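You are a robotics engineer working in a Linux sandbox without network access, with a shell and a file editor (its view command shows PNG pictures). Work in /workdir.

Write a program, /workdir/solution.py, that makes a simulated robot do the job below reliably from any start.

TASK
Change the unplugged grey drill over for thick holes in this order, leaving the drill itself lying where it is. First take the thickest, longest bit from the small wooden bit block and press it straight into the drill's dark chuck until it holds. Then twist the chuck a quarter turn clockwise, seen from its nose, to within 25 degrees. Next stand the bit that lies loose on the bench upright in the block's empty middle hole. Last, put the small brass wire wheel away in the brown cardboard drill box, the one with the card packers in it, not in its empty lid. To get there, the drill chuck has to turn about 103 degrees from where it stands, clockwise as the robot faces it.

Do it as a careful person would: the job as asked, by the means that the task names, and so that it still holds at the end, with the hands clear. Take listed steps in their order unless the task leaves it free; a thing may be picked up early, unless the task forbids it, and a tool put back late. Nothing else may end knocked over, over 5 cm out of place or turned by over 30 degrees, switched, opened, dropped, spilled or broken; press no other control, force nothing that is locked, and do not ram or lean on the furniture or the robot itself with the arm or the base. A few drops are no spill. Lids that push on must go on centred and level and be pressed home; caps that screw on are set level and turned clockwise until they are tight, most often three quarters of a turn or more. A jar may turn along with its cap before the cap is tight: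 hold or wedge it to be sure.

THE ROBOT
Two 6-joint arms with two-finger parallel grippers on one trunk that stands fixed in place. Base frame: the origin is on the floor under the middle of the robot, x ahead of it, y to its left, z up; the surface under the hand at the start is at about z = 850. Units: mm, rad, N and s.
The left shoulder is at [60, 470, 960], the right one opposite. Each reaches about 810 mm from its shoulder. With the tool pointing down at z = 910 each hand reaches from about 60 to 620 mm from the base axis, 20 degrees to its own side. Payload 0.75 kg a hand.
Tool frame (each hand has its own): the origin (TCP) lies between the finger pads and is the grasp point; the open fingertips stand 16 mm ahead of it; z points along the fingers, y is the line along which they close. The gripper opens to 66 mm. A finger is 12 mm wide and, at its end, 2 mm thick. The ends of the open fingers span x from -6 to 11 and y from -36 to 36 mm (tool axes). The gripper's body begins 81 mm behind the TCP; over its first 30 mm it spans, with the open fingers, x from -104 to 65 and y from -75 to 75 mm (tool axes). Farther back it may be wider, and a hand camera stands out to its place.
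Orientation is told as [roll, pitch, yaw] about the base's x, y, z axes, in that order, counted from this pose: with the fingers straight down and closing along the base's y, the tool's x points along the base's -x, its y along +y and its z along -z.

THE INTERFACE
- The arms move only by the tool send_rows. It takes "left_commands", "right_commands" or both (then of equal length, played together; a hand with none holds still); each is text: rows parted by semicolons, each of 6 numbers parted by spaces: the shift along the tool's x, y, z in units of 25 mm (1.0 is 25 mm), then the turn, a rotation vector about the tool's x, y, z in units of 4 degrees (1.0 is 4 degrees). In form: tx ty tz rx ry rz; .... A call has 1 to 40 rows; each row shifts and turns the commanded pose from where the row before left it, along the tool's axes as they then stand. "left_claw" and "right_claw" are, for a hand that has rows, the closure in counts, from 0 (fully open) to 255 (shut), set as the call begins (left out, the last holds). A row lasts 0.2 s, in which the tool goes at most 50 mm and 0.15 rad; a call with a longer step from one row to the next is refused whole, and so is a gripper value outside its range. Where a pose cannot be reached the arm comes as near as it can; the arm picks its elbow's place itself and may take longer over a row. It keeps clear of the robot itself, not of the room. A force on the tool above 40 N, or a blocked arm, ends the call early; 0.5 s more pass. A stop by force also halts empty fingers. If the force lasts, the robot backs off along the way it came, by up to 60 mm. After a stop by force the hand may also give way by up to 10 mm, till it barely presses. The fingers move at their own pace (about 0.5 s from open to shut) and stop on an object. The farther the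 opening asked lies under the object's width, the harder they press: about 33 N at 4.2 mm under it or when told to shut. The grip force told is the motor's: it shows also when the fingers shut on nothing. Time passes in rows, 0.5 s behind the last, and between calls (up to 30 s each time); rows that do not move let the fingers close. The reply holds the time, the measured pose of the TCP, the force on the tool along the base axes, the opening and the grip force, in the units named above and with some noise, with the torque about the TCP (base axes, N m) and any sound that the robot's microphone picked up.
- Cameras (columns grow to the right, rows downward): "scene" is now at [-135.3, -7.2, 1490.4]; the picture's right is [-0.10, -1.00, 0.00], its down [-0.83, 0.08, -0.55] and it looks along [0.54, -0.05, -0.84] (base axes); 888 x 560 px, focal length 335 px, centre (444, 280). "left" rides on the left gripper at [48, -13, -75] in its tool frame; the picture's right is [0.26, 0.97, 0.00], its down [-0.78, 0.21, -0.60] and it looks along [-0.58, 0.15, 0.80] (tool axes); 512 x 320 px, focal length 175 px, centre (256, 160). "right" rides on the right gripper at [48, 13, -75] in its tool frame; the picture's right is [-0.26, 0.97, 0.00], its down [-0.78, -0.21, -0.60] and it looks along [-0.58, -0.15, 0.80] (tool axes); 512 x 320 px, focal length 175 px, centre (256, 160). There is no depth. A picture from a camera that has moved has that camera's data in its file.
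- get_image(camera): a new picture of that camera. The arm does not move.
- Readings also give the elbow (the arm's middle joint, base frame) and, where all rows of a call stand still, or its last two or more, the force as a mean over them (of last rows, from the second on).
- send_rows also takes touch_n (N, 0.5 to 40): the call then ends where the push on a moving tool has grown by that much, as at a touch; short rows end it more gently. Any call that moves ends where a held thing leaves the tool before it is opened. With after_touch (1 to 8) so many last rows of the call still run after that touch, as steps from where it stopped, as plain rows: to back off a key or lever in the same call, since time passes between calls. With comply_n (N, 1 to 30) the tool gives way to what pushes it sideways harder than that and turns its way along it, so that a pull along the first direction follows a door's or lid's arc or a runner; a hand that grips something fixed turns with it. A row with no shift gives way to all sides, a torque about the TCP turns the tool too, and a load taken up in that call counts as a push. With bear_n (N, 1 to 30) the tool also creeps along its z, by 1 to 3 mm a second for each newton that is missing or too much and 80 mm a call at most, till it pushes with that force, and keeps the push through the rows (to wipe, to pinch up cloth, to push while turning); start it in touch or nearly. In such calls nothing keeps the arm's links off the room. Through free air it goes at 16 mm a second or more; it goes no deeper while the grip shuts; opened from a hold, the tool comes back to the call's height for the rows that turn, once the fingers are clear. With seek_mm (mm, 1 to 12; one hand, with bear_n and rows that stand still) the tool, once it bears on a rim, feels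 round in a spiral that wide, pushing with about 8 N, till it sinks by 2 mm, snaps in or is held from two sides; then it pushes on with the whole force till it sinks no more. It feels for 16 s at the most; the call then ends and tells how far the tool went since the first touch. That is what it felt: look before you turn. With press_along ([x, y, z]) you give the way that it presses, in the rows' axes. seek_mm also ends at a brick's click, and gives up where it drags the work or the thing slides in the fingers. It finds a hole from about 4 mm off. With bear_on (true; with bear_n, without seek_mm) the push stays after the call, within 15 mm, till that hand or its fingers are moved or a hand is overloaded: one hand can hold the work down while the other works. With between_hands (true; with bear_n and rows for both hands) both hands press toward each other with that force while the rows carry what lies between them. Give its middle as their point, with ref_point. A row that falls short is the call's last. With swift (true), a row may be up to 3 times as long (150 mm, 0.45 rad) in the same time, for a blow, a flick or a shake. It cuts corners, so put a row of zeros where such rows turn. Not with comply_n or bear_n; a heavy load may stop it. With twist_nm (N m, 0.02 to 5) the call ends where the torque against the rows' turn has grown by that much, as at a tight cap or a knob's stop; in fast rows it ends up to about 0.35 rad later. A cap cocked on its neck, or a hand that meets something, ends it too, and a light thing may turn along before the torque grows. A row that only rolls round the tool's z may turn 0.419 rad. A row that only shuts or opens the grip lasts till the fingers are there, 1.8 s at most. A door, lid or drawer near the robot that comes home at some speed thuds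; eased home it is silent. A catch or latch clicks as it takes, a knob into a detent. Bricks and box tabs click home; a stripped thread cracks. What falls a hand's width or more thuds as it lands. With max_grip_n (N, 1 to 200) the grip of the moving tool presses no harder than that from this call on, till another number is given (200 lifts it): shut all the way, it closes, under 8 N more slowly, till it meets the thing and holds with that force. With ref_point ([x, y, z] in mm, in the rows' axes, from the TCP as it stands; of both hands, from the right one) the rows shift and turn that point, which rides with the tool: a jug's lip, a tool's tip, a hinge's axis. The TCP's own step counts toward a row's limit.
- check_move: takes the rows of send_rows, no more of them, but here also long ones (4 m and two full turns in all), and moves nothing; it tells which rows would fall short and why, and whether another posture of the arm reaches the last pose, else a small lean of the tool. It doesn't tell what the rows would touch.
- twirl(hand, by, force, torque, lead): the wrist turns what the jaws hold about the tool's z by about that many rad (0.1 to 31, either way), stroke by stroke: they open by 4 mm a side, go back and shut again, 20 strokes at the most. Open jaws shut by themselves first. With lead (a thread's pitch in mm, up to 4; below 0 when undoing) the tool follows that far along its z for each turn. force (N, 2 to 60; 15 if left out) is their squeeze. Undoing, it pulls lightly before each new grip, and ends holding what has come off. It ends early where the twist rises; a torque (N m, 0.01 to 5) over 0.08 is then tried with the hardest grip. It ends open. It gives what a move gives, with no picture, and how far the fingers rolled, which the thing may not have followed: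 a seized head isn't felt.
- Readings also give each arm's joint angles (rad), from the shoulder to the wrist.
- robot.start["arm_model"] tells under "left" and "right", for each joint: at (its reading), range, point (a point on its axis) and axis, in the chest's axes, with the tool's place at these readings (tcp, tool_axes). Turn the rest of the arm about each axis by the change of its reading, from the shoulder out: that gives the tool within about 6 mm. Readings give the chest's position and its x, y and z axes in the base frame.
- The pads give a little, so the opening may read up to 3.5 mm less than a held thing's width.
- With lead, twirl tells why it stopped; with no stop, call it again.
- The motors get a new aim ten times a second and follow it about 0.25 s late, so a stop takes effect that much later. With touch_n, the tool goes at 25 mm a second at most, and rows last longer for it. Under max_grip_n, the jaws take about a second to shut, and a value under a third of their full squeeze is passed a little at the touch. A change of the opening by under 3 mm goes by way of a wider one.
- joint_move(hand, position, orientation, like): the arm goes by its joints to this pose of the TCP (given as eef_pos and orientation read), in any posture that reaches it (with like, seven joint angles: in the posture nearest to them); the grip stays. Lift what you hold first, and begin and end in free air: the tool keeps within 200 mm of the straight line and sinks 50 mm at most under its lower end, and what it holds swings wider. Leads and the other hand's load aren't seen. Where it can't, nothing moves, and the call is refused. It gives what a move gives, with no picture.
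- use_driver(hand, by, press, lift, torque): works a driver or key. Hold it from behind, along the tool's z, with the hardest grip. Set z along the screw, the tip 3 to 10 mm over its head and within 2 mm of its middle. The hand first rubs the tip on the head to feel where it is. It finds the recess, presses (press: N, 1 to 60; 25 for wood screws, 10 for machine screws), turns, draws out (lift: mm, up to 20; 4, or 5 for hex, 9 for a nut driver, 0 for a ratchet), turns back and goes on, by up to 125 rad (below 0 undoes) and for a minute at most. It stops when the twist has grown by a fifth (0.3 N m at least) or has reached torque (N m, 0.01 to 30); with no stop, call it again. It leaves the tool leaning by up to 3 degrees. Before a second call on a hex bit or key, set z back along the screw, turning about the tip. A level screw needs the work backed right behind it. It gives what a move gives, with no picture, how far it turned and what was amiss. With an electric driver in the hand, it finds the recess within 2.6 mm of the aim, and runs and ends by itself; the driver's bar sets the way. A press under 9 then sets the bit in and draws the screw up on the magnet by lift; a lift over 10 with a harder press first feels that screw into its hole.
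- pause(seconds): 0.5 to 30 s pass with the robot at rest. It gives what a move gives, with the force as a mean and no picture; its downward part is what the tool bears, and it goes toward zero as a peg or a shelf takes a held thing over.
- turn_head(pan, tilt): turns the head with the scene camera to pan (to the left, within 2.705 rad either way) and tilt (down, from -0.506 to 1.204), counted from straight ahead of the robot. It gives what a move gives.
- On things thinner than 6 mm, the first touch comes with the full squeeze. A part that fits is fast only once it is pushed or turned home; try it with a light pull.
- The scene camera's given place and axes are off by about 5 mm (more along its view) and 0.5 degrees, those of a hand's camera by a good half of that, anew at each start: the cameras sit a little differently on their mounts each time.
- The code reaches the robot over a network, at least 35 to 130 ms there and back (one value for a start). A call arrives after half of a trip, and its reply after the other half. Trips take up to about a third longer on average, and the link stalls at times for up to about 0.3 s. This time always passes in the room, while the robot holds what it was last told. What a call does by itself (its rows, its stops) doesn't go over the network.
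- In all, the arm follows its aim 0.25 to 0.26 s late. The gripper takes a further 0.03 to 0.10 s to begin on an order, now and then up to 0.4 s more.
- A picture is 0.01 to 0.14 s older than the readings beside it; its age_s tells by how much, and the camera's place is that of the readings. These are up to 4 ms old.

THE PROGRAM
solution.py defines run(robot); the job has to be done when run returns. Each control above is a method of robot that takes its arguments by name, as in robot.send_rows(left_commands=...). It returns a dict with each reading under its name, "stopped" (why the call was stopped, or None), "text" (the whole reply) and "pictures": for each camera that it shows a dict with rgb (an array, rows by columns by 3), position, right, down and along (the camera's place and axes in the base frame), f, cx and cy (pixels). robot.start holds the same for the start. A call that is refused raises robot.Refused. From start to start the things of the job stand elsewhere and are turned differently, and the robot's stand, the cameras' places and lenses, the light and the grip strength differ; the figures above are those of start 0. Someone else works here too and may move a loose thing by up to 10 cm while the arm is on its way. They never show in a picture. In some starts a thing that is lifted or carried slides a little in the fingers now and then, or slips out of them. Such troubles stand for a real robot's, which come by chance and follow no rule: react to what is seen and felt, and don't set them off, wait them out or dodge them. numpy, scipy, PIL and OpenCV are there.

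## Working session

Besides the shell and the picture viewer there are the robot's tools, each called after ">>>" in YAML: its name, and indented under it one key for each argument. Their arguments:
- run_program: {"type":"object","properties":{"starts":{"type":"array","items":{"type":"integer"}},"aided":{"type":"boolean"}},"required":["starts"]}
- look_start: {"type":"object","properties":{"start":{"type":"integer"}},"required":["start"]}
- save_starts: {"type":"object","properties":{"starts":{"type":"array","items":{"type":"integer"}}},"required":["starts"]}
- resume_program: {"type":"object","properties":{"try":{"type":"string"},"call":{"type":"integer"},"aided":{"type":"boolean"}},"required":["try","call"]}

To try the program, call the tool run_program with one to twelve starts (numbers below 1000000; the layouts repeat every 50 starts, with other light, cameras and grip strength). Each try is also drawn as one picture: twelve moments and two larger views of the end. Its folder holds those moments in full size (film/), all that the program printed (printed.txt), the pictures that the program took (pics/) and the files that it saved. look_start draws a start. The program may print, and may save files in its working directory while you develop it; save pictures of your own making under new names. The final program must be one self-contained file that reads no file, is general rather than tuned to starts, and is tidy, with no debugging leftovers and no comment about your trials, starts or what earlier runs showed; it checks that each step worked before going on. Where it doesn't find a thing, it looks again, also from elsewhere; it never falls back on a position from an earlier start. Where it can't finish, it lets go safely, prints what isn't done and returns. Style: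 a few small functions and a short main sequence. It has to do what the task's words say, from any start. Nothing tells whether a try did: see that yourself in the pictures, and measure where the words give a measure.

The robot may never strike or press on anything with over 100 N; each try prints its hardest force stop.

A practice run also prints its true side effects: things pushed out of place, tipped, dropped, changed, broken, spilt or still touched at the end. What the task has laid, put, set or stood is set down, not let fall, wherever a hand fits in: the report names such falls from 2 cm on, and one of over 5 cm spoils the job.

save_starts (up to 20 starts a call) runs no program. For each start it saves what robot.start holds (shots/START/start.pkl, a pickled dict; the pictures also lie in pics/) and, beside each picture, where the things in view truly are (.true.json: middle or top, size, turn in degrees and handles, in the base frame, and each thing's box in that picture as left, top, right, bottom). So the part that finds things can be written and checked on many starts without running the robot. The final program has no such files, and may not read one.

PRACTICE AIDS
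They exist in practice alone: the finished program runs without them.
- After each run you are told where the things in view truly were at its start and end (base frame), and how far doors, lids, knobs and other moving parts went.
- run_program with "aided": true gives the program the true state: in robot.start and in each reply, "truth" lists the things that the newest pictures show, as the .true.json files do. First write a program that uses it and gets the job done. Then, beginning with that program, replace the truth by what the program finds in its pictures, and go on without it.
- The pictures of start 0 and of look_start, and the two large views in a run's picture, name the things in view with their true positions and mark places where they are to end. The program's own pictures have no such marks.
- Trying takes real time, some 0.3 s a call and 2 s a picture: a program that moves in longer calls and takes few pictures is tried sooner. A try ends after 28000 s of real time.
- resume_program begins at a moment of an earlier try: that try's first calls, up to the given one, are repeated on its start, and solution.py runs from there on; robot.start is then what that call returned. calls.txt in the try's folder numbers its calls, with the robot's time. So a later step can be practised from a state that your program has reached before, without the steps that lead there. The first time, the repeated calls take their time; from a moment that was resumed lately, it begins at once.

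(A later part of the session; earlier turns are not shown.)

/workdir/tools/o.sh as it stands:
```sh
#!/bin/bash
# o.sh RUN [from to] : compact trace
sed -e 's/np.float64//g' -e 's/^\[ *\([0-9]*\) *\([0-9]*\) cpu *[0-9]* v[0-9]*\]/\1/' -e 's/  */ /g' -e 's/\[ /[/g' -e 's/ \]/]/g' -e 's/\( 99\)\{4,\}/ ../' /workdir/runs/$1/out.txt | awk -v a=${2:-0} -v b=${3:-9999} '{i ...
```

>>> run_program:
  starts: [15,28,38,40,26]
  aided: true

```text
start 15: the program ran to its end; ended at 425 s after 403 calls; force stops 0; side effects: bit tipped; bit is still touched; picture: runs/026_start15/film.png
truly, at the start (base frame, mm): drill chuck nose middle [355.0, 34.0, 874.0], turned 92.0 degrees; drill chuck middle [374.0, 27.0, 877.0], turned to 12.8 degrees (shut 0.0, open 360.0); medium drill bit middle [316.0, -180.0, 853.0], turned -90.0 degrees; bit block slot top [469.0, -205.0, 857.0], turned -172.0 degrees; wire wheel middle [266.0, 271.0, 874.0], turned 25.0 degrees; cardboard drill box top [619.0, 310.0, 853.0], turned -85.0 degrees; thick drill bit middle [427.0, -211.0, 911.0], turned -172.0 degrees; drill trigger middle [518.0, 22.0, 896.0], slid to -0.0 (shut 0.0, open 7.0); electric drill middle [485.0, 21.0, 892.0], turned -21.0 degrees; drill bit block middle [469.0, -205.0, 865.0], turned -172.0 degrees; thin drill bit middle [511.0, -199.0, 899.0], turned -172.0 degrees; grey drill cord middle [547.0, 20.0, 911.0]; drill plug middle [567.0, -114.0, 872.0], turned -102.0 degrees; cardboard drill box middle [619.0, 310.0, 887.0], turned -85.0 degrees
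truly, at the end (base frame, mm): drill chuck nose middle [363.0, 42.0, 873.0], turned 95.0 degrees; drill chuck middle [382.0, 36.0, 876.0], turned to 11.4 degrees (shut 0.0, open 360.0); medium drill bit middle [316.0, -180.0, 853.0], turned -90.0 degrees; bit block slot top [468.0, -205.0, 857.0], turned -172.0 degrees; wire wheel middle [266.0, 271.0, 874.0], turned 25.0 degrees; cardboard drill box top [619.0, 310.0, 853.0], turned -85.0 degrees; thick drill bit middle [302.0, 65.0, 879.0], turned -118.0 degrees; electric drill middle [493.0, 39.0, 890.0], turned -17.0 degrees; drill trigger middle [526.0, 42.0, 894.0], slid to -0.0 (shut 0.0, open 7.0); grey drill cord middle [554.0, 39.0, 908.0]; drill plug middle [579.0, -106.0, 871.0], turned -97.0 degrees; drill bit block middle [468.0, -205.0, 865.0], turned -172.0 degrees; thin drill bit middle [509.0, -199.0, 899.0], turned -172.0 degrees; cardboard drill box middle [619.0, 310.0, 887.0], turned -85.0 degrees; small card packer middle [713.0, 223.0, 867.0], turned -85.0 degrees; long card packer middle [685.0, 334.0, 871.0], turned -85.0 degrees
truly, parts that move: drill chuck turns from 0 (shut) to 360 (open) degrees: 12.8 at the start, 10.5 to 12.8 on the way, 11.4 at the end; drill trigger slides from 0 (shut) to 7 (open) mm: -0 at the start, -0 to -0 on the way, -0 at the end; inner bench outlet switch turns from 0 (shut) to 48 (open) degrees: 0 at the start, 0 to 0 on the way, 0 at the end; blue charger black clamp lever turns from 0 (shut) to 28 (open) degrees: -0 at the start, -0 to -0 on the way, -0 at the end

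start 28: the program ran to its end; ended at 410 s after 382 calls; force stops 0; side effects: bit tipped; bit is still touched; picture: runs/026_start28/film.png
truly, at the start (base frame, mm): drill chuck nose middle [355.0, -66.0, 874.0], turned 92.0 degrees; drill chuck middle [374.0, -73.0, 877.0], turned to 12.8 degrees (shut 0.0, open 360.0); medium drill bit middle [316.0, -280.0, 853.0], turned -90.0 degrees; bit block slot top [444.0, -284.0, 857.0], turned -132.0 degrees; wire wheel middle [406.0, 144.0, 874.0], turned -172.0 degrees; cardboard drill box top [619.0, 210.0, 853.0], turned -85.0 degrees; thick drill bit middle [416.0, -315.0, 911.0], turned -132.0 degrees; thin drill bit middle [472.0, -253.0, 899.0], turned -132.0 degrees; drill bit block middle [444.0, -284.0, 865.0], turned -132.0 degrees; electric drill middle [485.0, -79.0, 892.0], turned -21.0 degrees; drill trigger middle [518.0, -78.0, 896.0], slid to -0.0 (shut 0.0, open 7.0); grey drill cord middle [547.0, -80.0, 911.0]; drill plug middle [567.0, -214.0, 872.0], turned -102.0 degrees; cardboard drill box middle [619.0, 210.0, 887.0], turned -85.0 degrees
truly, at the end (base frame, mm): drill chuck nose middle [358.0, -66.0, 874.0], turned 97.0 degrees; drill chuck middle [378.0, -72.0, 877.0], turned to 11.4 degrees (shut 0.0, open 360.0); medium drill bit middle [316.0, -280.0, 853.0], turned -90.0 degrees; bit block slot top [443.0, -285.0, 857.0], turned -133.0 degrees; wire wheel middle [406.0, 144.0, 874.0], turned -172.0 degrees; thick drill bit middle [298.0, -43.0, 882.0], turned -108.0 degrees; electric drill middle [489.0, -73.0, 892.0], turned -19.0 degrees; drill trigger middle [522.0, -71.0, 896.0], slid to -0.0 (shut 0.0, open 7.0); grey drill cord middle [549.0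, -73.0, 911.0]; thin drill bit middle [471.0, -254.0, 899.0], turned -133.0 degrees; drill bit block middle [443.0, -285.0, 865.0], turned -133.0 degrees; drill plug middle [574.0, -211.0, 872.0], turned -99.0 degrees; cardboard drill box middle [619.0, 210.0, 887.0], turned -85.0 degrees; small card packer middle [713.0, 123.0, 867.0], turned -85.0 degrees; card scrap middle [505.0, 339.0, 851.0], turned -70.0 degrees; long card packer middle [685.0, 233.0, 871.0], turned -85.0 degrees
truly, parts that move: drill chuck turns from 0 (shut) to 360 (open) degrees: 12.8 at the start, 11 to 12.8 on the way, 11.4 at the end; drill trigger slides from 0 (shut) to 7 (open) mm: -0 at the start, -0 to 0.6 on the way, -0 at the end; blue charger black clamp lever turns from 0 (shut) to 28 (open) degrees: -0 at the start, -0 to -0 on the way, -0 at the end; start key slides from 0 (shut) to 2 (open) mm: -0 at the start, -0 to -0 on the way, -0 at the end

start 38: the program ran to its end; ended at 405 s after 369 calls; force stops 0; side effects: bit tipped; bit is still touched; picture: runs/026_start38/film.png
truly, at the start (base frame, mm): drill chuck nose middle [355.0, -16.0, 874.0], turned 92.0 degrees; drill chuck middle [374.0, -23.0, 877.0], turned to 12.8 degrees (shut 0.0, open 360.0); medium drill bit middle [316.0, -230.0, 853.0], turned -90.0 degrees; bit block slot top [466.0, -225.0, 857.0], turned 7.0 degrees; wire wheel middle [319.0, 152.0, 874.0], turned 110.0 degrees; cardboard drill box top [619.0, 260.0, 853.0], turned -85.0 degrees; thin drill bit middle [424.0, -230.0, 899.0], turned 7.0 degrees; electric drill middle [485.0, -29.0, 892.0], turned -21.0 degrees; drill trigger middle [518.0, -28.0, 896.0], slid to -0.0 (shut 0.0, open 7.0);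 thick drill bit middle [508.0, -220.0, 911.0], turned 7.0 degrees; drill bit block middle [466.0, -225.0, 865.0], turned 7.0 degrees; grey drill cord middle [547.0, -30.0, 911.0]; drill plug middle [567.0, -164.0, 872.0], turned -102.0 degrees
truly, at the end (base frame, mm): drill chuck nose middle [357.0, -16.0, 874.0], turned 95.0 degrees; drill chuck middle [376.0, -23.0, 876.0], turned to 13.0 degrees (shut 0.0, open 360.0); medium drill bit middle [316.0, -230.0, 853.0], turned -90.0 degrees; bit block slot top [464.0, -225.0, 857.0], turned 7.0 degrees; wire wheel middle [319.0, 152.0, 874.0], turned 110.0 degrees; cardboard drill box top [619.0, 260.0, 853.0], turned -85.0 degrees; thick drill bit middle [285.0, 10.0, 885.0], turned 61.0 degrees; electric drill middle [487.0, -23.0, 892.0], turned -18.0 degrees; drill trigger middle [520.0, -20.0, 897.0], slid to -0.0 (shut 0.0, open 7.0); grey drill cord middle [548.0, -22.0, 911.0]; thin drill bit middle [422.0, -231.0, 899.0], turned 7.0 degrees; drill bit block middle [464.0, -225.0, 865.0], turned 7.0 degrees; drill plug middle [571.0, -162.0, 872.0], turned -102.0 degrees; cardboard drill box middle [619.0, 260.0, 887.0], turned -85.0 degrees; small card packer middle [713.0, 173.0, 867.0], turned -85.0 degrees; long card packer middle [685.0, 283.0, 871.0], turned -85.0 degrees
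truly, parts that move: drill chuck turns from 0 (shut) to 360 (open) degrees: 12.8 at the start, 12.8 to 13 on the way, 13 at the end; drill trigger slides from 0 (shut) to 7 (open) mm: -0 at the start, -0 to 0.7 on the way, -0 at the end; inner bench outlet switch turns from 0 (shut) to 48 (open) degrees: 0 at the start, 0 to 0 on the way, 0 at the end; blue charger black clamp lever turns from 0 (shut) to 28 (open) degrees: -0 at the start, -0 to -0 on the way, -0 at the end; start key slides from 0 (shut) to 2 (open) mm: -0 at the start, -0 to -0 on the way, -0 at the end

start 40: the program ran to its end; ended at 420 s after 381 calls; force stops 0; side effects: bit tipped; bit is still touched; picture: runs/026_start40/film.png
truly, at the start (base frame, mm): drill chuck nose middle [405.0, -15.0, 874.0], turned 92.0 degrees; drill chuck middle [424.0, -23.0, 876.0], turned to 12.8 degrees (shut 0.0, open 360.0); medium drill bit middle [366.0, -230.0, 853.0], turned -90.0 degrees; bit block slot top [530.0, -174.0, 857.0], turned 94.0 degrees; wire wheel middle [362.0, 157.0, 874.0], turned -126.0 degrees; cardboard drill box top [669.0, 260.0, 853.0], turned -85.0 degrees; thick drill bit middle [527.0, -131.0, 911.0], turned 94.0 degrees; drill bit block middle [530.0, -174.0, 865.0], turned 94.0 degrees; electric drill middle [535.0, -29.0, 892.0], turned -21.0 degrees; drill trigger middle [568.0, -28.0, 896.0], slid to -0.0 (shut 0.0, open 7.0); grey drill cord middle [597.0, -30.0, 911.0]; drill plug middle [617.0, -164.0, 872.0], turned -102.0 degrees
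truly, at the end (base frame, mm): drill chuck nose middle [409.0, -14.0, 875.0], turned 93.0 degrees; drill chuck middle [428.0, -21.0, 877.0], turned to 12.9 degrees (shut 0.0, open 360.0); medium drill bit middle [366.0, -230.0, 853.0], turned -90.0 degrees; bit block slot top [530.0, -173.0, 857.0], turned 95.0 degrees; wire wheel middle [362.0, 157.0, 874.0], turned -126.0 degrees; cardboard drill box top [669.0, 260.0, 853.0], turned -85.0 degrees; thick drill bit middle [349.0, 8.0, 883.0], turned -120.0 degrees; electric drill middle [539.0, -23.0, 892.0], turned -19.0 degrees; drill trigger middle [572.0, -21.0, 896.0], slid to -0.0 (shut 0.0, open 7.0); grey drill cord middle [599.0, -23.0, 910.0]; drill bit block middle [530.0, -173.0, 865.0], turned 95.0 degrees; thin drill bit middle [534.0, -215.0, 899.0], turned 95.0 degrees; drill plug middle [618.0, -163.0, 872.0], turned -102.0 degrees; cardboard drill box middle [669.0, 260.0, 887.0], turned -85.0 degrees; small card packer middle [763.0, 173.0, 867.0], turned -85.0 degrees; multimeter dial middle [834.0, 64.0, 889.0], turned to 0.0 degrees (shut 0.0, open 180.0)
truly, parts that move: drill chuck turns from 0 (shut) to 360 (open) degrees: 12.8 at the start, 12.7 to 13 on the way, 12.9 at the end; drill trigger slides from 0 (shut) to 7 (open) mm: -0 at the start, -0 to 0.5 on the way, -0 at the end; inner bench outlet switch turns from 0 (shut) to 48 (open) degrees: 0 at the start, 0 to 0 on the way, 0 at the end; blue charger black clamp lever turns from 0 (shut) to 28 (open) degrees: -0 at the start, -0 to -0 on the way, -0 at the end; start key slides from 0 (shut) to 2 (open) mm: -0 at the start, -0 to -0 on the way, -0 at the end; multimeter dial turns from 0 (shut) to 180 (open) degrees: 0 at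 the start, 0 to 0 on the way, 0 at the end

start 26: the program ran to its end; ended at 435 s after 397 calls; force stops 0; side effects: bit tipped; bit is still touched; picture: runs/026_start26/film.png
truly, at the start (base frame, mm): drill chuck nose middle [367.0, 29.0, 883.0], turned 90.0 degrees; drill chuck middle [388.0, 29.0, 883.0], turned to 1.0 degrees (shut 0.0, open 360.0); medium drill bit middle [316.0, -180.0, 853.0], turned -90.0 degrees; bit block slot top [348.0, -92.0, 857.0], turned -165.0 degrees; wire wheel middle [393.0, 212.0, 874.0], turned -96.0 degrees; cardboard drill box top [619.0, 310.0, 853.0], turned -85.0 degrees; thick drill bit middle [307.0, -103.0, 911.0], turned -165.0 degrees; thin drill bit middle [389.0, -81.0, 899.0], turned -165.0 degrees; drill bit block middle [348.0, -92.0, 865.0], turned -165.0 degrees; electric drill middle [494.0, 63.0, 877.0], turned 0.0 degrees; drill trigger middle [525.0, 75.0, 874.0], slid to -0.0 (shut 0.0, open 7.0); grey drill cord middle [534.0, -148.0, 892.0]; drill plug middle [584.0, -100.0, 871.0], turned -90.0 degrees; cardboard drill box middle [619.0, 310.0, 887.0], turned -85.0 degrees
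truly, at the end (base frame, mm): drill chuck nose middle [367.0, 28.0, 884.0], turned 90.0 degrees; drill chuck middle [388.0, 28.0, 884.0], turned to -3.5 degrees (shut 0.0, open 360.0); medium drill bit middle [316.0, -180.0, 853.0], turned -90.0 degrees; wire wheel middle [393.0, 212.0, 874.0], turned -96.0 degrees; cardboard drill box top [619.0, 310.0, 853.0], turned -85.0 degrees; thick drill bit middle [305.0, 29.0, 898.0], turned -105.0 degrees; drill bit block middle [347.0, -92.0, 865.0], turned -165.0 degrees; thin drill bit middle [388.0, -82.0, 899.0], turned -165.0 degrees; electric drill middle [494.0, 63.0, 877.0], turned 0.0 degrees; drill trigger middle [525.0, 76.0, 874.0], slid to -0.0 (shut 0.0, open 7.0); grey drill cord middle [534.0, -148.0, 892.0]; drill plug middle [584.0, -100.0, 871.0], turned -90.0 degrees; cardboard drill box middle [619.0, 310.0, 887.0], turned -85.0 degrees; small card packer middle [713.0, 223.0, 867.0], turned -85.0 degrees; long card packer middle [685.0, 333.0, 871.0], turned -85.0 degrees; multimeter dial middle [784.0, 114.0, 889.0], turned to 0.0 degrees (shut 0.0, open 180.0)
truly, parts that move: drill chuck turns from 0 (shut) to 360 (open) degrees: 1 at the start, -3.5 to 1 on the way, -3.5 at the end; drill trigger slides from 0 (shut) to 7 (open) mm: -0 at the start, -0 to -0 on the way, -0 at the end; inner bench outlet switch turns from 0 (shut) to 48 (open) degrees: 0 at the start, 0 to 0 on the way, 0 at the end; multimeter dial turns from 0 (shut) to 180 (open) degrees: 0 at the start, 0 to 0 on the way, 0 at the end; blue charger black clamp lever turns from 0 (shut) to 28 (open) degrees: -0 at the start, -0 to -0 on the way, -0 at the end
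```

```bash
cd /workdir; for s in 15 28 38 40 26; do echo == $s $(grep -c refused runs/026_start$s/out.txt); tools/o.sh 026_start$s 70 | grep TRIAL | sed 's/TRIAL //;s/moved//;s/\.0,//g;s/\.0\]/]/;s/ \[[0-9]* -*[0-9]* 8[0-9]*\]//' | cut -d' ' -f2-; done
```

```text
== 15 0
0 out [-0.1 -0.2 -1.5] [-0.4 -1.4 -0.8] [-0.4 -1.4 -0.8] [-1.2 -0.2 -0.3] [-1.9 -2.7 -0.4]  [1.1 1.3 2.4] 97 17
0 out [-0.1 -0.4 -1.1] [-1. -0.3 -0.2] [-1. -0.3 -0.2] [-1.2 -0.2 0.9] [0.1 -0.9 -0.5]  [-0.2 -0.5 2.] 96 20
0 out [0.1 0.1 -1.4] [0.2 -0.8 -0.8] [0.2 -0.8 -0.8] [0.2 -0.8 -0.7] [0.9 -1.6 -0.1]  [0. -0.3 -0.1] 96 23
0 out [-0.3 0.1 -1.1] [-0.2 0.1 -0.8] [-0.2 0.1 -0.8] [-0.6 -0.7 -0.7] [-0.9 -1.8 0.]  [-0.2 0.1 -0.2] 97 17
9 out [-2. 0.6 -2.4] [-1.2 -0.3 -1.] [-1.7 1.5 -0.1] [-1.4 1.3 -0.] [-0.4 0.6 -0.3]  [0.1 -0.6 0.3] 86 24
9 out [-2.1 0.2 -1.9] [-1.8 -0.3 -1.1] [-1.6 0.5 -1.] [-1. 0.3 -1.1] [0.1 -1.4 -0.9]  [0.3 -0. -0.1] 85 25
9 out [-1.3 0.1 -2.2] [-1. -1.4 -1.7] [-1.3 -1. -1.5] [-1. -0.5 -1.3] [0.1 -1.9 -1.1]  [-0.1 0.3 0.1] 86 22
9 out [-0.6 0.2 -1.8] [0.6 -1.2 -1.6] [0. -0.9 -1.] [-0.3 -0.3 -1.1] [-0.1 -1.2 -1.1]  [0.3 -0.3 0.1] 86 23
0 out [0.2 -0.2 -1.2] [0.4 -1.1 -1.4] [0.4 -1.1 -1.4] [0.2 -1.1 -1.3] [0. -2.3 -0.8]  [0.2 0. -0.] 96 17
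0 out [-0.2 -0. -1.5] [-0.1 -0.3 -1.2] [-0.1 -0.3 -1.2] [-0.5 -0.8 -1.2] [0.1 -2.7 -0.7]  [-0.1 0.4 0.2] 96 19
9 out [-1.6 0.6 -1.6] [-0.1 -1.6 -1.7] [0.2 -0.4 -1.2] [0.4 -0.2 -1.3] [0.4 -1.8 -0.9]  [-0.1 0.4 -0.] 87 25
9 out [-1.6 0.6 -1.5] [-1.3 0.7 -1.1] [-0.5 -0.2 -1.2] [-0.5 -0.2 -1.2] [-0.6 -0.9 -0.8]  [-0.1 0. -0.1] 85 23
15 IN [-3. -0.8 -1.7] [-1.9 -2.1 -1.6] [-2.7 1.7 -0.1] [-0.6 0.9 1.4] [-0.9 0.3 1.6]  [0.3 -0.7 -0.3] 80 25
15 out [-2.3 0. -3.1] [-3. 0.4 -1.] [-2.7 0.3 -1.] [-2.5 0.6 -0.7] [-1.2 -0.2 -0.5]  [-0. -0.4 0.3] 81 25
== 28 0
0 IN [0.1 -0.1 -1.4] [-0.5 -0.3 1.1] [-0.5 -0.3 1.1] [-0.3 0.1 2.1] [0.2 -1.1 2.7]  [0.3 1.1 2.6] 96 18
0 IN [0.3 0.1 -1.1] [0.5 0.3 1.3] [0.5 0.3 1.3] [0.7 -0. 1.3] [1. -0.7 2.8]  [0. 0.1 -0.1] 96 19
0 out [-0.3 0.1 -1.2] [-0.7 -0.8 -0.3] [-0.7 -0.8 -0.3] [-0.7 -0.6 -0.2] [0. -0.6 0.9]  [0.3 -0.2 0.1] 95 22
0 IN [0.3 1.4 -0.5] [-0.1 1.6 2.5] [-0.1 1.6 2.5] [-0.9 1.3 5.8] [-0.3 1.3 7.9]  [0.1 -0.1 -0.2] 96 21
9 IN [-1.8 -0.2 -2.5] [-1.9 -0.6 -2.5] [-1.4 0.1 -2.3] [-0.4 0.6 -1.4] [-0.1 1.6 2.6]  [0.1 -0.4 -0.3] 85 25
9 IN [-1.1 0.3 -2.] [-1.4 0.9 1.] [-1.3 0.7 0.9] [-1. 0.7 0.9] [0. 0.7 1.8]  [0.1 -0.4 0.1] 85 24
9 out [-1.2 0.1 -2.2] [-1.2 -0.2 -1.] [-0.5 0.5 -0.8] [-0.2 0.5 -0.8] [-0.2 0.5 0.4]  [-0.1 -0.2 -0.1] 85 17
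9 out [-1.3 0.3 -1.6] [-0.7 -0.2 -0.5] [-0.6 0.1 -0.4] [-0.4 0.4 -0.4] [0.8 -0.4 0.6]  [0.3 0. 0.3] 86 22
0 out [-0.3 -0. -1.5] [-0.1 1. 0.2] [-0.1 1. 0.2] [-0.6 0.2 0.3] [-0.2 1. 1.3]  [0.2 -0.2 0.5] 96 19
0 out [0.8 1. -0.9] [0.7 0.9 -0.9] [0.7 0.9 -0.9] [0.1 0.1 -0.9] [0.4 -1.1 0.9]  [0.1 0.2 -0.2] 95 23
9 out [-1.4 0.2 -2.] [-0.8 -0.1 -0.6] [-0.5 0.5 -0.5] [-0.7 -0.1 -0.6] [-0.3 -0.2 1.1]  [0.2 -0.3 -0.6] 86 22
9 out [-1. 0.1 -1.9] [-1.3 0.6 -0.6] [-1.2 0.7 -0.5] [-1. 0.6 -0.5] [-0.5 0.7 0.7]  [0.2 -0.1 0.3] 85 16
15 IN [-1.6 -0.1 -2.] [-1.3 -0.6 -1.1] [-1. 1.5 0.7] [-0.6 1. 1.4] [-0.8 0.9 2.8]  [-0. -0.5 -0.1] 80 21
15 out [-2. 0.1 -2.5] [-2.4 0.6 -0.7] [-2.2 0.8 -0.7] [-2. 0.8 -0.7] [-1.1 0.4 0.9]  [-0.2 0.2 -0.2] 80 16
== 38 0
0 out [0.1 0.1 -0.9] [0.1 -0.8 0.5] [0.1 -0.8 0.5] [-0.5 -1.2 0.4] [-0.2 -0.8 0.4]  [-0.1 0.8 1.7] 95 18
0 IN [0.3 -0.1 -1.3] [-0.5 0.5 2.1] [-0.5 0.5 2.1] [-0.9 -0.1 4.1] [0.3 0.8 6.]  [-0.1 0.2 -0.] 97 15
0 out [0. -0.3 -1.6] [-0.5 -0.5 0.2] [-0.5 -0.5 0.2] [-1.5 -1. 0.1] [-0.9 0.1 1.1]  [0.1 -0. 0.2] 96 15
0 IN [-0.2 -0.1 -1.3] [0.2 -0.9 2.2] [0.2 -0.9 2.2] [0.1 -1.2 3.] [0.2 0.6 4.6]  [0.2 -0.4 -0.1] 95 19
9 IN [-1.2 -0.2 -2.2] [-1.3 -0.4 2.] [-0.6 1.3 2.2] [-0.7 1.3 4.7] [0.7 1.9 6.6]  [0.2 -0.2 0.] 86 22
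9 IN [-1.2 -0.3 -1.9] [-2. -0.5 1.4] [-0.2 -0.3 1.8] [0.3 -0.2 4.9] [0. -0.3 5.6]  [-0.4 0.6 0.4] 85 16
9 IN [-1.2 0.3 -2.1] [-1.3 0.3 1.2] [1. 0.4 1.8] [0.1 -0. 3.8] [-0.7 -0.5 4.5]  [-0.1 0.6 0.5] 86 21
9 IN [-1. -0. -1.8] [-1. -1.1 1.2] [-1. 1.2 1.5] [-0.9 -0.2 3.7] [0.3 -0.1 4.7]  [-0.4 0.7 0.3] 86 19
0 IN [-0.1 -0.3 -1.5] [-0.5 -0.4 2.] [-0.5 -0.4 2.] [0.3 -0.5 5.5] [0.1 -0.1 6.7]  [0.2 0.3 0.2] 94 20
0 IN [0.2 -0.8 -1.2] [0.2 -1.2 2.4] [0.2 -1.2 2.4] [-0.6 -0.7 5.9] [-0.9 0.7 7.5]  [0. 0.2 -0.1] 95 22
9 IN [-0.9 -0.3 -1.9] [0.2 -0.6 1.9] [0.1 1.6 2.] [-0.2 1.1 4.8] [0.7 1. 5.7]  [-0.3 0.9 0.5] 86 20
9 IN [-0.8 0. -1.9] [-1.3 -0.8 1.2] [0.4 0.9 2.1] [0.8 -1.2 4.3] [0.4 -1.2 5.1]  [-0.3 0.7 0.5] 86 22
15 IN [-1.8 -0. -1.9] [-0.8 -1.2 1.5] [-0.2 0.4 0.8] [0.7 -0.9 2.5] [0.7 -1.1 4.1]  [0. 0.6 0.2] 80 18
15 IN [-1.6 -0.2 -2.4] [-1.7 -0.1 1.1] [0.7 -0.4 1.1] [0.5 0.2 2.4] [0.3 0.3 3.8]  [-0. 0.4 0.4] 80 22
== 40 0
0 IN [-0.6 0.5 -1.8] [0.3 0.2 1.7] [0.3 0.2 1.7] [-0. 0.2 4.7] [-0.3 0.3 5.3]  [0.1 0. 0.1] 97 22
0 out [0.2 0. -1.5] [0.8 -0.7 0.5] [0.8 -0.7 0.5] [0.1 -0.4 2.1] [-1.3 0.3 -0.6]  [0.2 -0.7 2.6] 96 20
0 IN [-0.1 0.2 -1.] [0.1 -0.4 -0.7] [0.1 -0.4 -0.7] [0.2 0.1 3.1] [0.3 1. 3.1]  [0.4 -0.6 -0.] 96 17
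0 IN [0.1 0.1 -1.7] [-0.2 0.8 1.7] [-0.2 0.8 1.7] [0.1 0.5 4.2] [0.2 0.9 5.3]  [-0.1 0.1 -0.6] 96 21
9 IN [-1.7 1.4 -1.4] [-0.6 1. 0.5] [0.8 0.1 1.3] [-0. -0.3 2.9] [-1. 0.8 2.3]  [-0.1 -0.4 0.2] 87 24
9 IN [-1.3 -0.4 -2.1] [-1.4 -0.5 -0.6] [-1.7 1.5 0.2] [-1.2 1. 0.4] [0. 1.3 2.]  [-0. 0.3 0.3] 87 15
9 IN [-1.3 0.1 -1.9] [-1.7 0.5 -0.4] [-0.2 0.4 1.3] [-0. 0.4 2.] [-0.4 0.9 2.1]  [-0. -0.3 -0.] 86 21
9 IN [-1.1 -0. -1.7] [-0.2 -1.2 -1.] [-0.7 -0.6 -1.1] [-0.8 0.8 -0.4] [-0.2 1.2 2.]  [0.1 0.3 -0.2] 87 19
0 out [0.2 0.1 -1.5] [0.9 -0.2 -1.] [0.9 -0.2 -1.] [0.5 -0.4 -0.9] [-0. 0. -0.9]  [0.1 0. -0.1] 96 19
0 out [0.2 0. -1.3] [0.2 -0.8 -1.] [0.2 -0.8 -1.] [0.2 -0.8 -1.] [0.1 -0.5 -0.9]  [0.1 -0.1 -0.1] 96 17
9 IN [-1.1 0.1 -2.3] [-0.6 -0.1 -0.6] [-0.5 0.7 0.9] [-0. 0.1 2.7] [-0.5 0.8 2.7]  [-0. 0.1 -0.1] 86 20
9 IN [-1.8 1. -2.] [-0.9 0.2 -0.4] [-0.4 0.7 1.2] [-0.2 0.8 2.6] [-0.7 0.6 2.6]  [0. 0.3 -0.] 87 22
15 out [-2. -0. -2.2] [-2.8 0.2 -0.3] [-1.7 0.2 0.1] [-0.5 0.2 0.6] [0.2 0.5 1.3]  [0. 0.3 0.1] 80 24
15 IN [-1.8 0.3 -2.1] [-0.7 -0. 0.5] [-0.4 0.2 1.1] [-0.3 0.4 1.7] [-0.5 0.2 1.6]  [0.2 0.2 -0.1] 80 20
== 26 0
0 IN [0. -0.4 -1.5] [-2. 0.9 1.5] [-2. 0.9 1.5] [-1. -0.2 1.8] [-1.1 -0.1 2.6]  [0.5 -0.1 0.2] 89 15
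0 IN [-0.2 0.2 -1.5] [0.1 -0.5 1.6] [0.1 -0.5 1.6] [-0.1 -0.4 3.2] [0.2 0.2 5.5]  [0.1 -0. -0.4] 89 19
0 IN [-0.2 0.2 -1.6] [-0.6 -0.1 0.3] [-0.6 -0.1 0.3] [-0.6 -0.4 2.6] [0.4 0.3 4.7]  [-0.1 0.1 0.2] 89 20
0 out [-1.6 -0.9 -1.7] [-3.4 -0.8 -0.1] [-3.4 -0.8 -0.1] [-3.4 -1. -0.2] [-1.4 -0.4 0.7]  [0. 0. 0.1] 89 21
9 IN [-0.8 0.1 -2.] [-2.1 -0.2 -0.3] [-0.7 -0.4 0.2] [0.2 -0.8 1.6] [0.6 -0.3 2.7]  [0. -0.4 0.2] 79 18
9 IN [-1.3 0.3 -1.9] [-1. -0.5 0.3] [-0.4 -0.1 1.9] [-0.2 -0. 3.5] [-0.3 -0.4 4.6]  [0.1 -0.2 0.2] 79 19
9 IN [-1.1 -0.2 -1.9] [-0.7 -0.5 0.3] [-0.5 -0.4 1.] [0.2 -0.8 2.1] [0.1 -0.2 3.4]  [-0.1 -0. -0.] 79 19
9 IN [-1. 0.6 -1.6] [-3.3 0.8 0.] [-0.9 -0.2 0.7] [0.5 -0.6 2.4] [-0.4 -0.4 3.5]  [0.1 -0.1 0.1] 79 25
0 IN [0.5 -0.3 -1.3] [-0.4 -0.6 1.3] [-0.4 -0.6 1.3] [-0.4 -0.4 3.] [0.6 0.4 5.2]  [0. -0. -0.1] 89 23
0 IN [-0.1 0.6 -1.1] [-1.6 1.6 1.6] [-1.6 1.6 1.6] [-2.1 -0.3 1.8] [-2.2 0.2 3.]  [0.2 -0.2 -0.2] 88 21
9 IN [-0.9 0. -2.2] [-1.5 -0.6 0.2] [-0.5 0.5 1.6] [-0.5 -0. 3.3] [-0.1 -0.2 4.1]  [-0.2 0.1 0.3] 80 25
9 IN [-1.4 0. -2.3] [-1.1 -0.6 0.1] [-0.8 -0.3 0.2] [0.2 -0.5 1.8] [0.1 -0.3 3.1]  [0. 0. -0.] 79 24
15 IN [-2.3 1.8 -2.3] [-2.4 0.3 -1.] [-0.4 -0.8 0.5] [-0. -0.8 1.8] [-0.2 0.1 2.9]  [-0.1 -0.4 -0.1] 73 25
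15 IN [-1.7 0.1 -2.5] [-3.7 -0.1 -0.3] [-2. 0.1 -0.1] [-0.6 -0.5 1.3] [0.1 -0.1 2.4]  [-0.1 0.3 0.1] 71 21
```

```bash
cd /workdir && cat tools/track.py; for r in 026_start15 025_start15 025_start38; do echo == $r; python3 tools/track.py $r "drill chuck nose,electric drill" | sed 's/  */ /g' | cut -c1-120 | head -42; done
```

```text
"""track.py RUN name[,name] : truth changes"""
import sys,pickle,numpy as np
D=pickle.load(open(f'/workdir/runs/{sys.argv[1]}/log.pkl','rb'));names=sys.argv[2].split(',');last=None;T={}
for c,(n,k,r) in enumerate(D['log']):
    for t in r.get('truth') or []:
        if 'centre' in t:T[t['name']]=t
    if all(x in T for x in names):
        now=np.concatenate([[*T[x]['centre'],T[x].get('yaw',T[x].get('now',0)),T[x].get('tilt',0)] for x in names])
        if last is None or np.abs(now-last).max()>=float(sys.argv[3] if len(sys.argv)>3 else 2):
            print(c+1,n[:4],{a:b for a,b in k.items() if 'claw' in a} or '',len(k.get('right_commands',k.get('left_commands','')).split(';')),*now.reshape(-1,5).astype(int));last=now
== 026_start15
1 send 11 [355 34 874 92 96] [485 21 892 -21 9]
97 join 1 [358 37 872 92 98] [488 30 889 -19 8]
98 paus 1 [357 32 876 99 95] [487 22 894 -20 12]
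102 send 4 [358 34 874 94 96] [488 25 891 -19 8]
117 join 1 [360 35 873 96 97] [490 36 890 -16 8]
118 join 1 [360 34 874 97 96] [490 31 892 -17 9]
123 send 4 [362 39 875 100 96] [493 35 893 -17 10]
124 send 2 [363 41 874 95 97] [493 38 891 -17 8]
296 join 1 [363 42 873 93 97] [493 39 890 -17 7]
301 send 4 [363 42 873 95 97] [493 39 890 -17 7]
== 025_start15
1 send 11 [355 34 874 92 96] [485 21 892 -21 9]
98 join 1 [357 39 871 90 99] [487 32 888 -19 10]
100 join 1 [356 35 874 93 96] [486 24 892 -21 9]
107 join 1 [357 33 875 98 96] [488 27 893 -18 10]
108 get_ 1 [357 32 876 101 95] [487 25 894 -18 13]
109 join 1 [357 34 874 95 96] [488 28 892 -18 9]
110 join 1 [361 41 869 95 100] [491 46 887 -14 13]
112 send 19 [362 39 874 97 97] [492 39 891 -16 8]
115 get_ 1 [361 39 874 95 96] [492 38 890 -16 7]
116 join 1 [361 38 874 97 96] [492 37 891 -16 8]
117 paus 1 [364 38 874 99 96] [494 45 891 -13 8]
119 join 1 [366 46 874 101 96] [496 54 891 -12 8]
161 get_ 1 [366 47 875 99 96] [497 55 890 -12 8]
184 join 1 [366 45 875 102 96] [496 56 890 -11 8]
185 paus 1 [366 45 875 100 95] [497 56 891 -11 8]
202 send {'right_claw': 255} 3 [367 44 874 107 96] [496 59 890 -9 7]
203 send 12 [ 367 45 874 -122 96] [496 61 890 -8 7]
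204 send {'right_claw': 77} 3 [ 367 44 874 -119 96] [496 60 890 -8 8]
212 send {'right_claw': 255} 3 [ 366 43 874 -115 96] [495 64 890 -7 7]
213 send 12 [ 366 43 874 -102 96] [495 65 890 -6 7]
226 send 12 [366 44 874 -98 96] [495 65 890 -6 7]
== 025_start38
1 send 15 [355 -16 874 92 96] [485 -29 892 -21 9]
112 join 1 [358 -13 870 96 99] [488 -11 889 -15 10]
113 join 1 [358 -15 874 97 96] [488 -19 892 -17 9]
124 send 19 [359 -15 874 95 96] [489 -18 891 -17 9]
209 join 1 [359 -16 875 90 96] [489 -17 892 -16 9]
227 send {'right_claw': 255} 3 [358 -18 874 91 96] [489 -17 892 -15 9]
228 send 12 [ 359 -18 874 -134 96] [489 -17 892 -15 9]
239 send 12 [ 359 -18 874 -112 96] [489 -17 892 -15 9]
250 send {'right_claw': 255} 3 [ 358 -20 874 -111 96] [489 -18 892 -15 9]
251 send 12 [ 358 -18 874 -107 96] [489 -18 892 -15 9]
```

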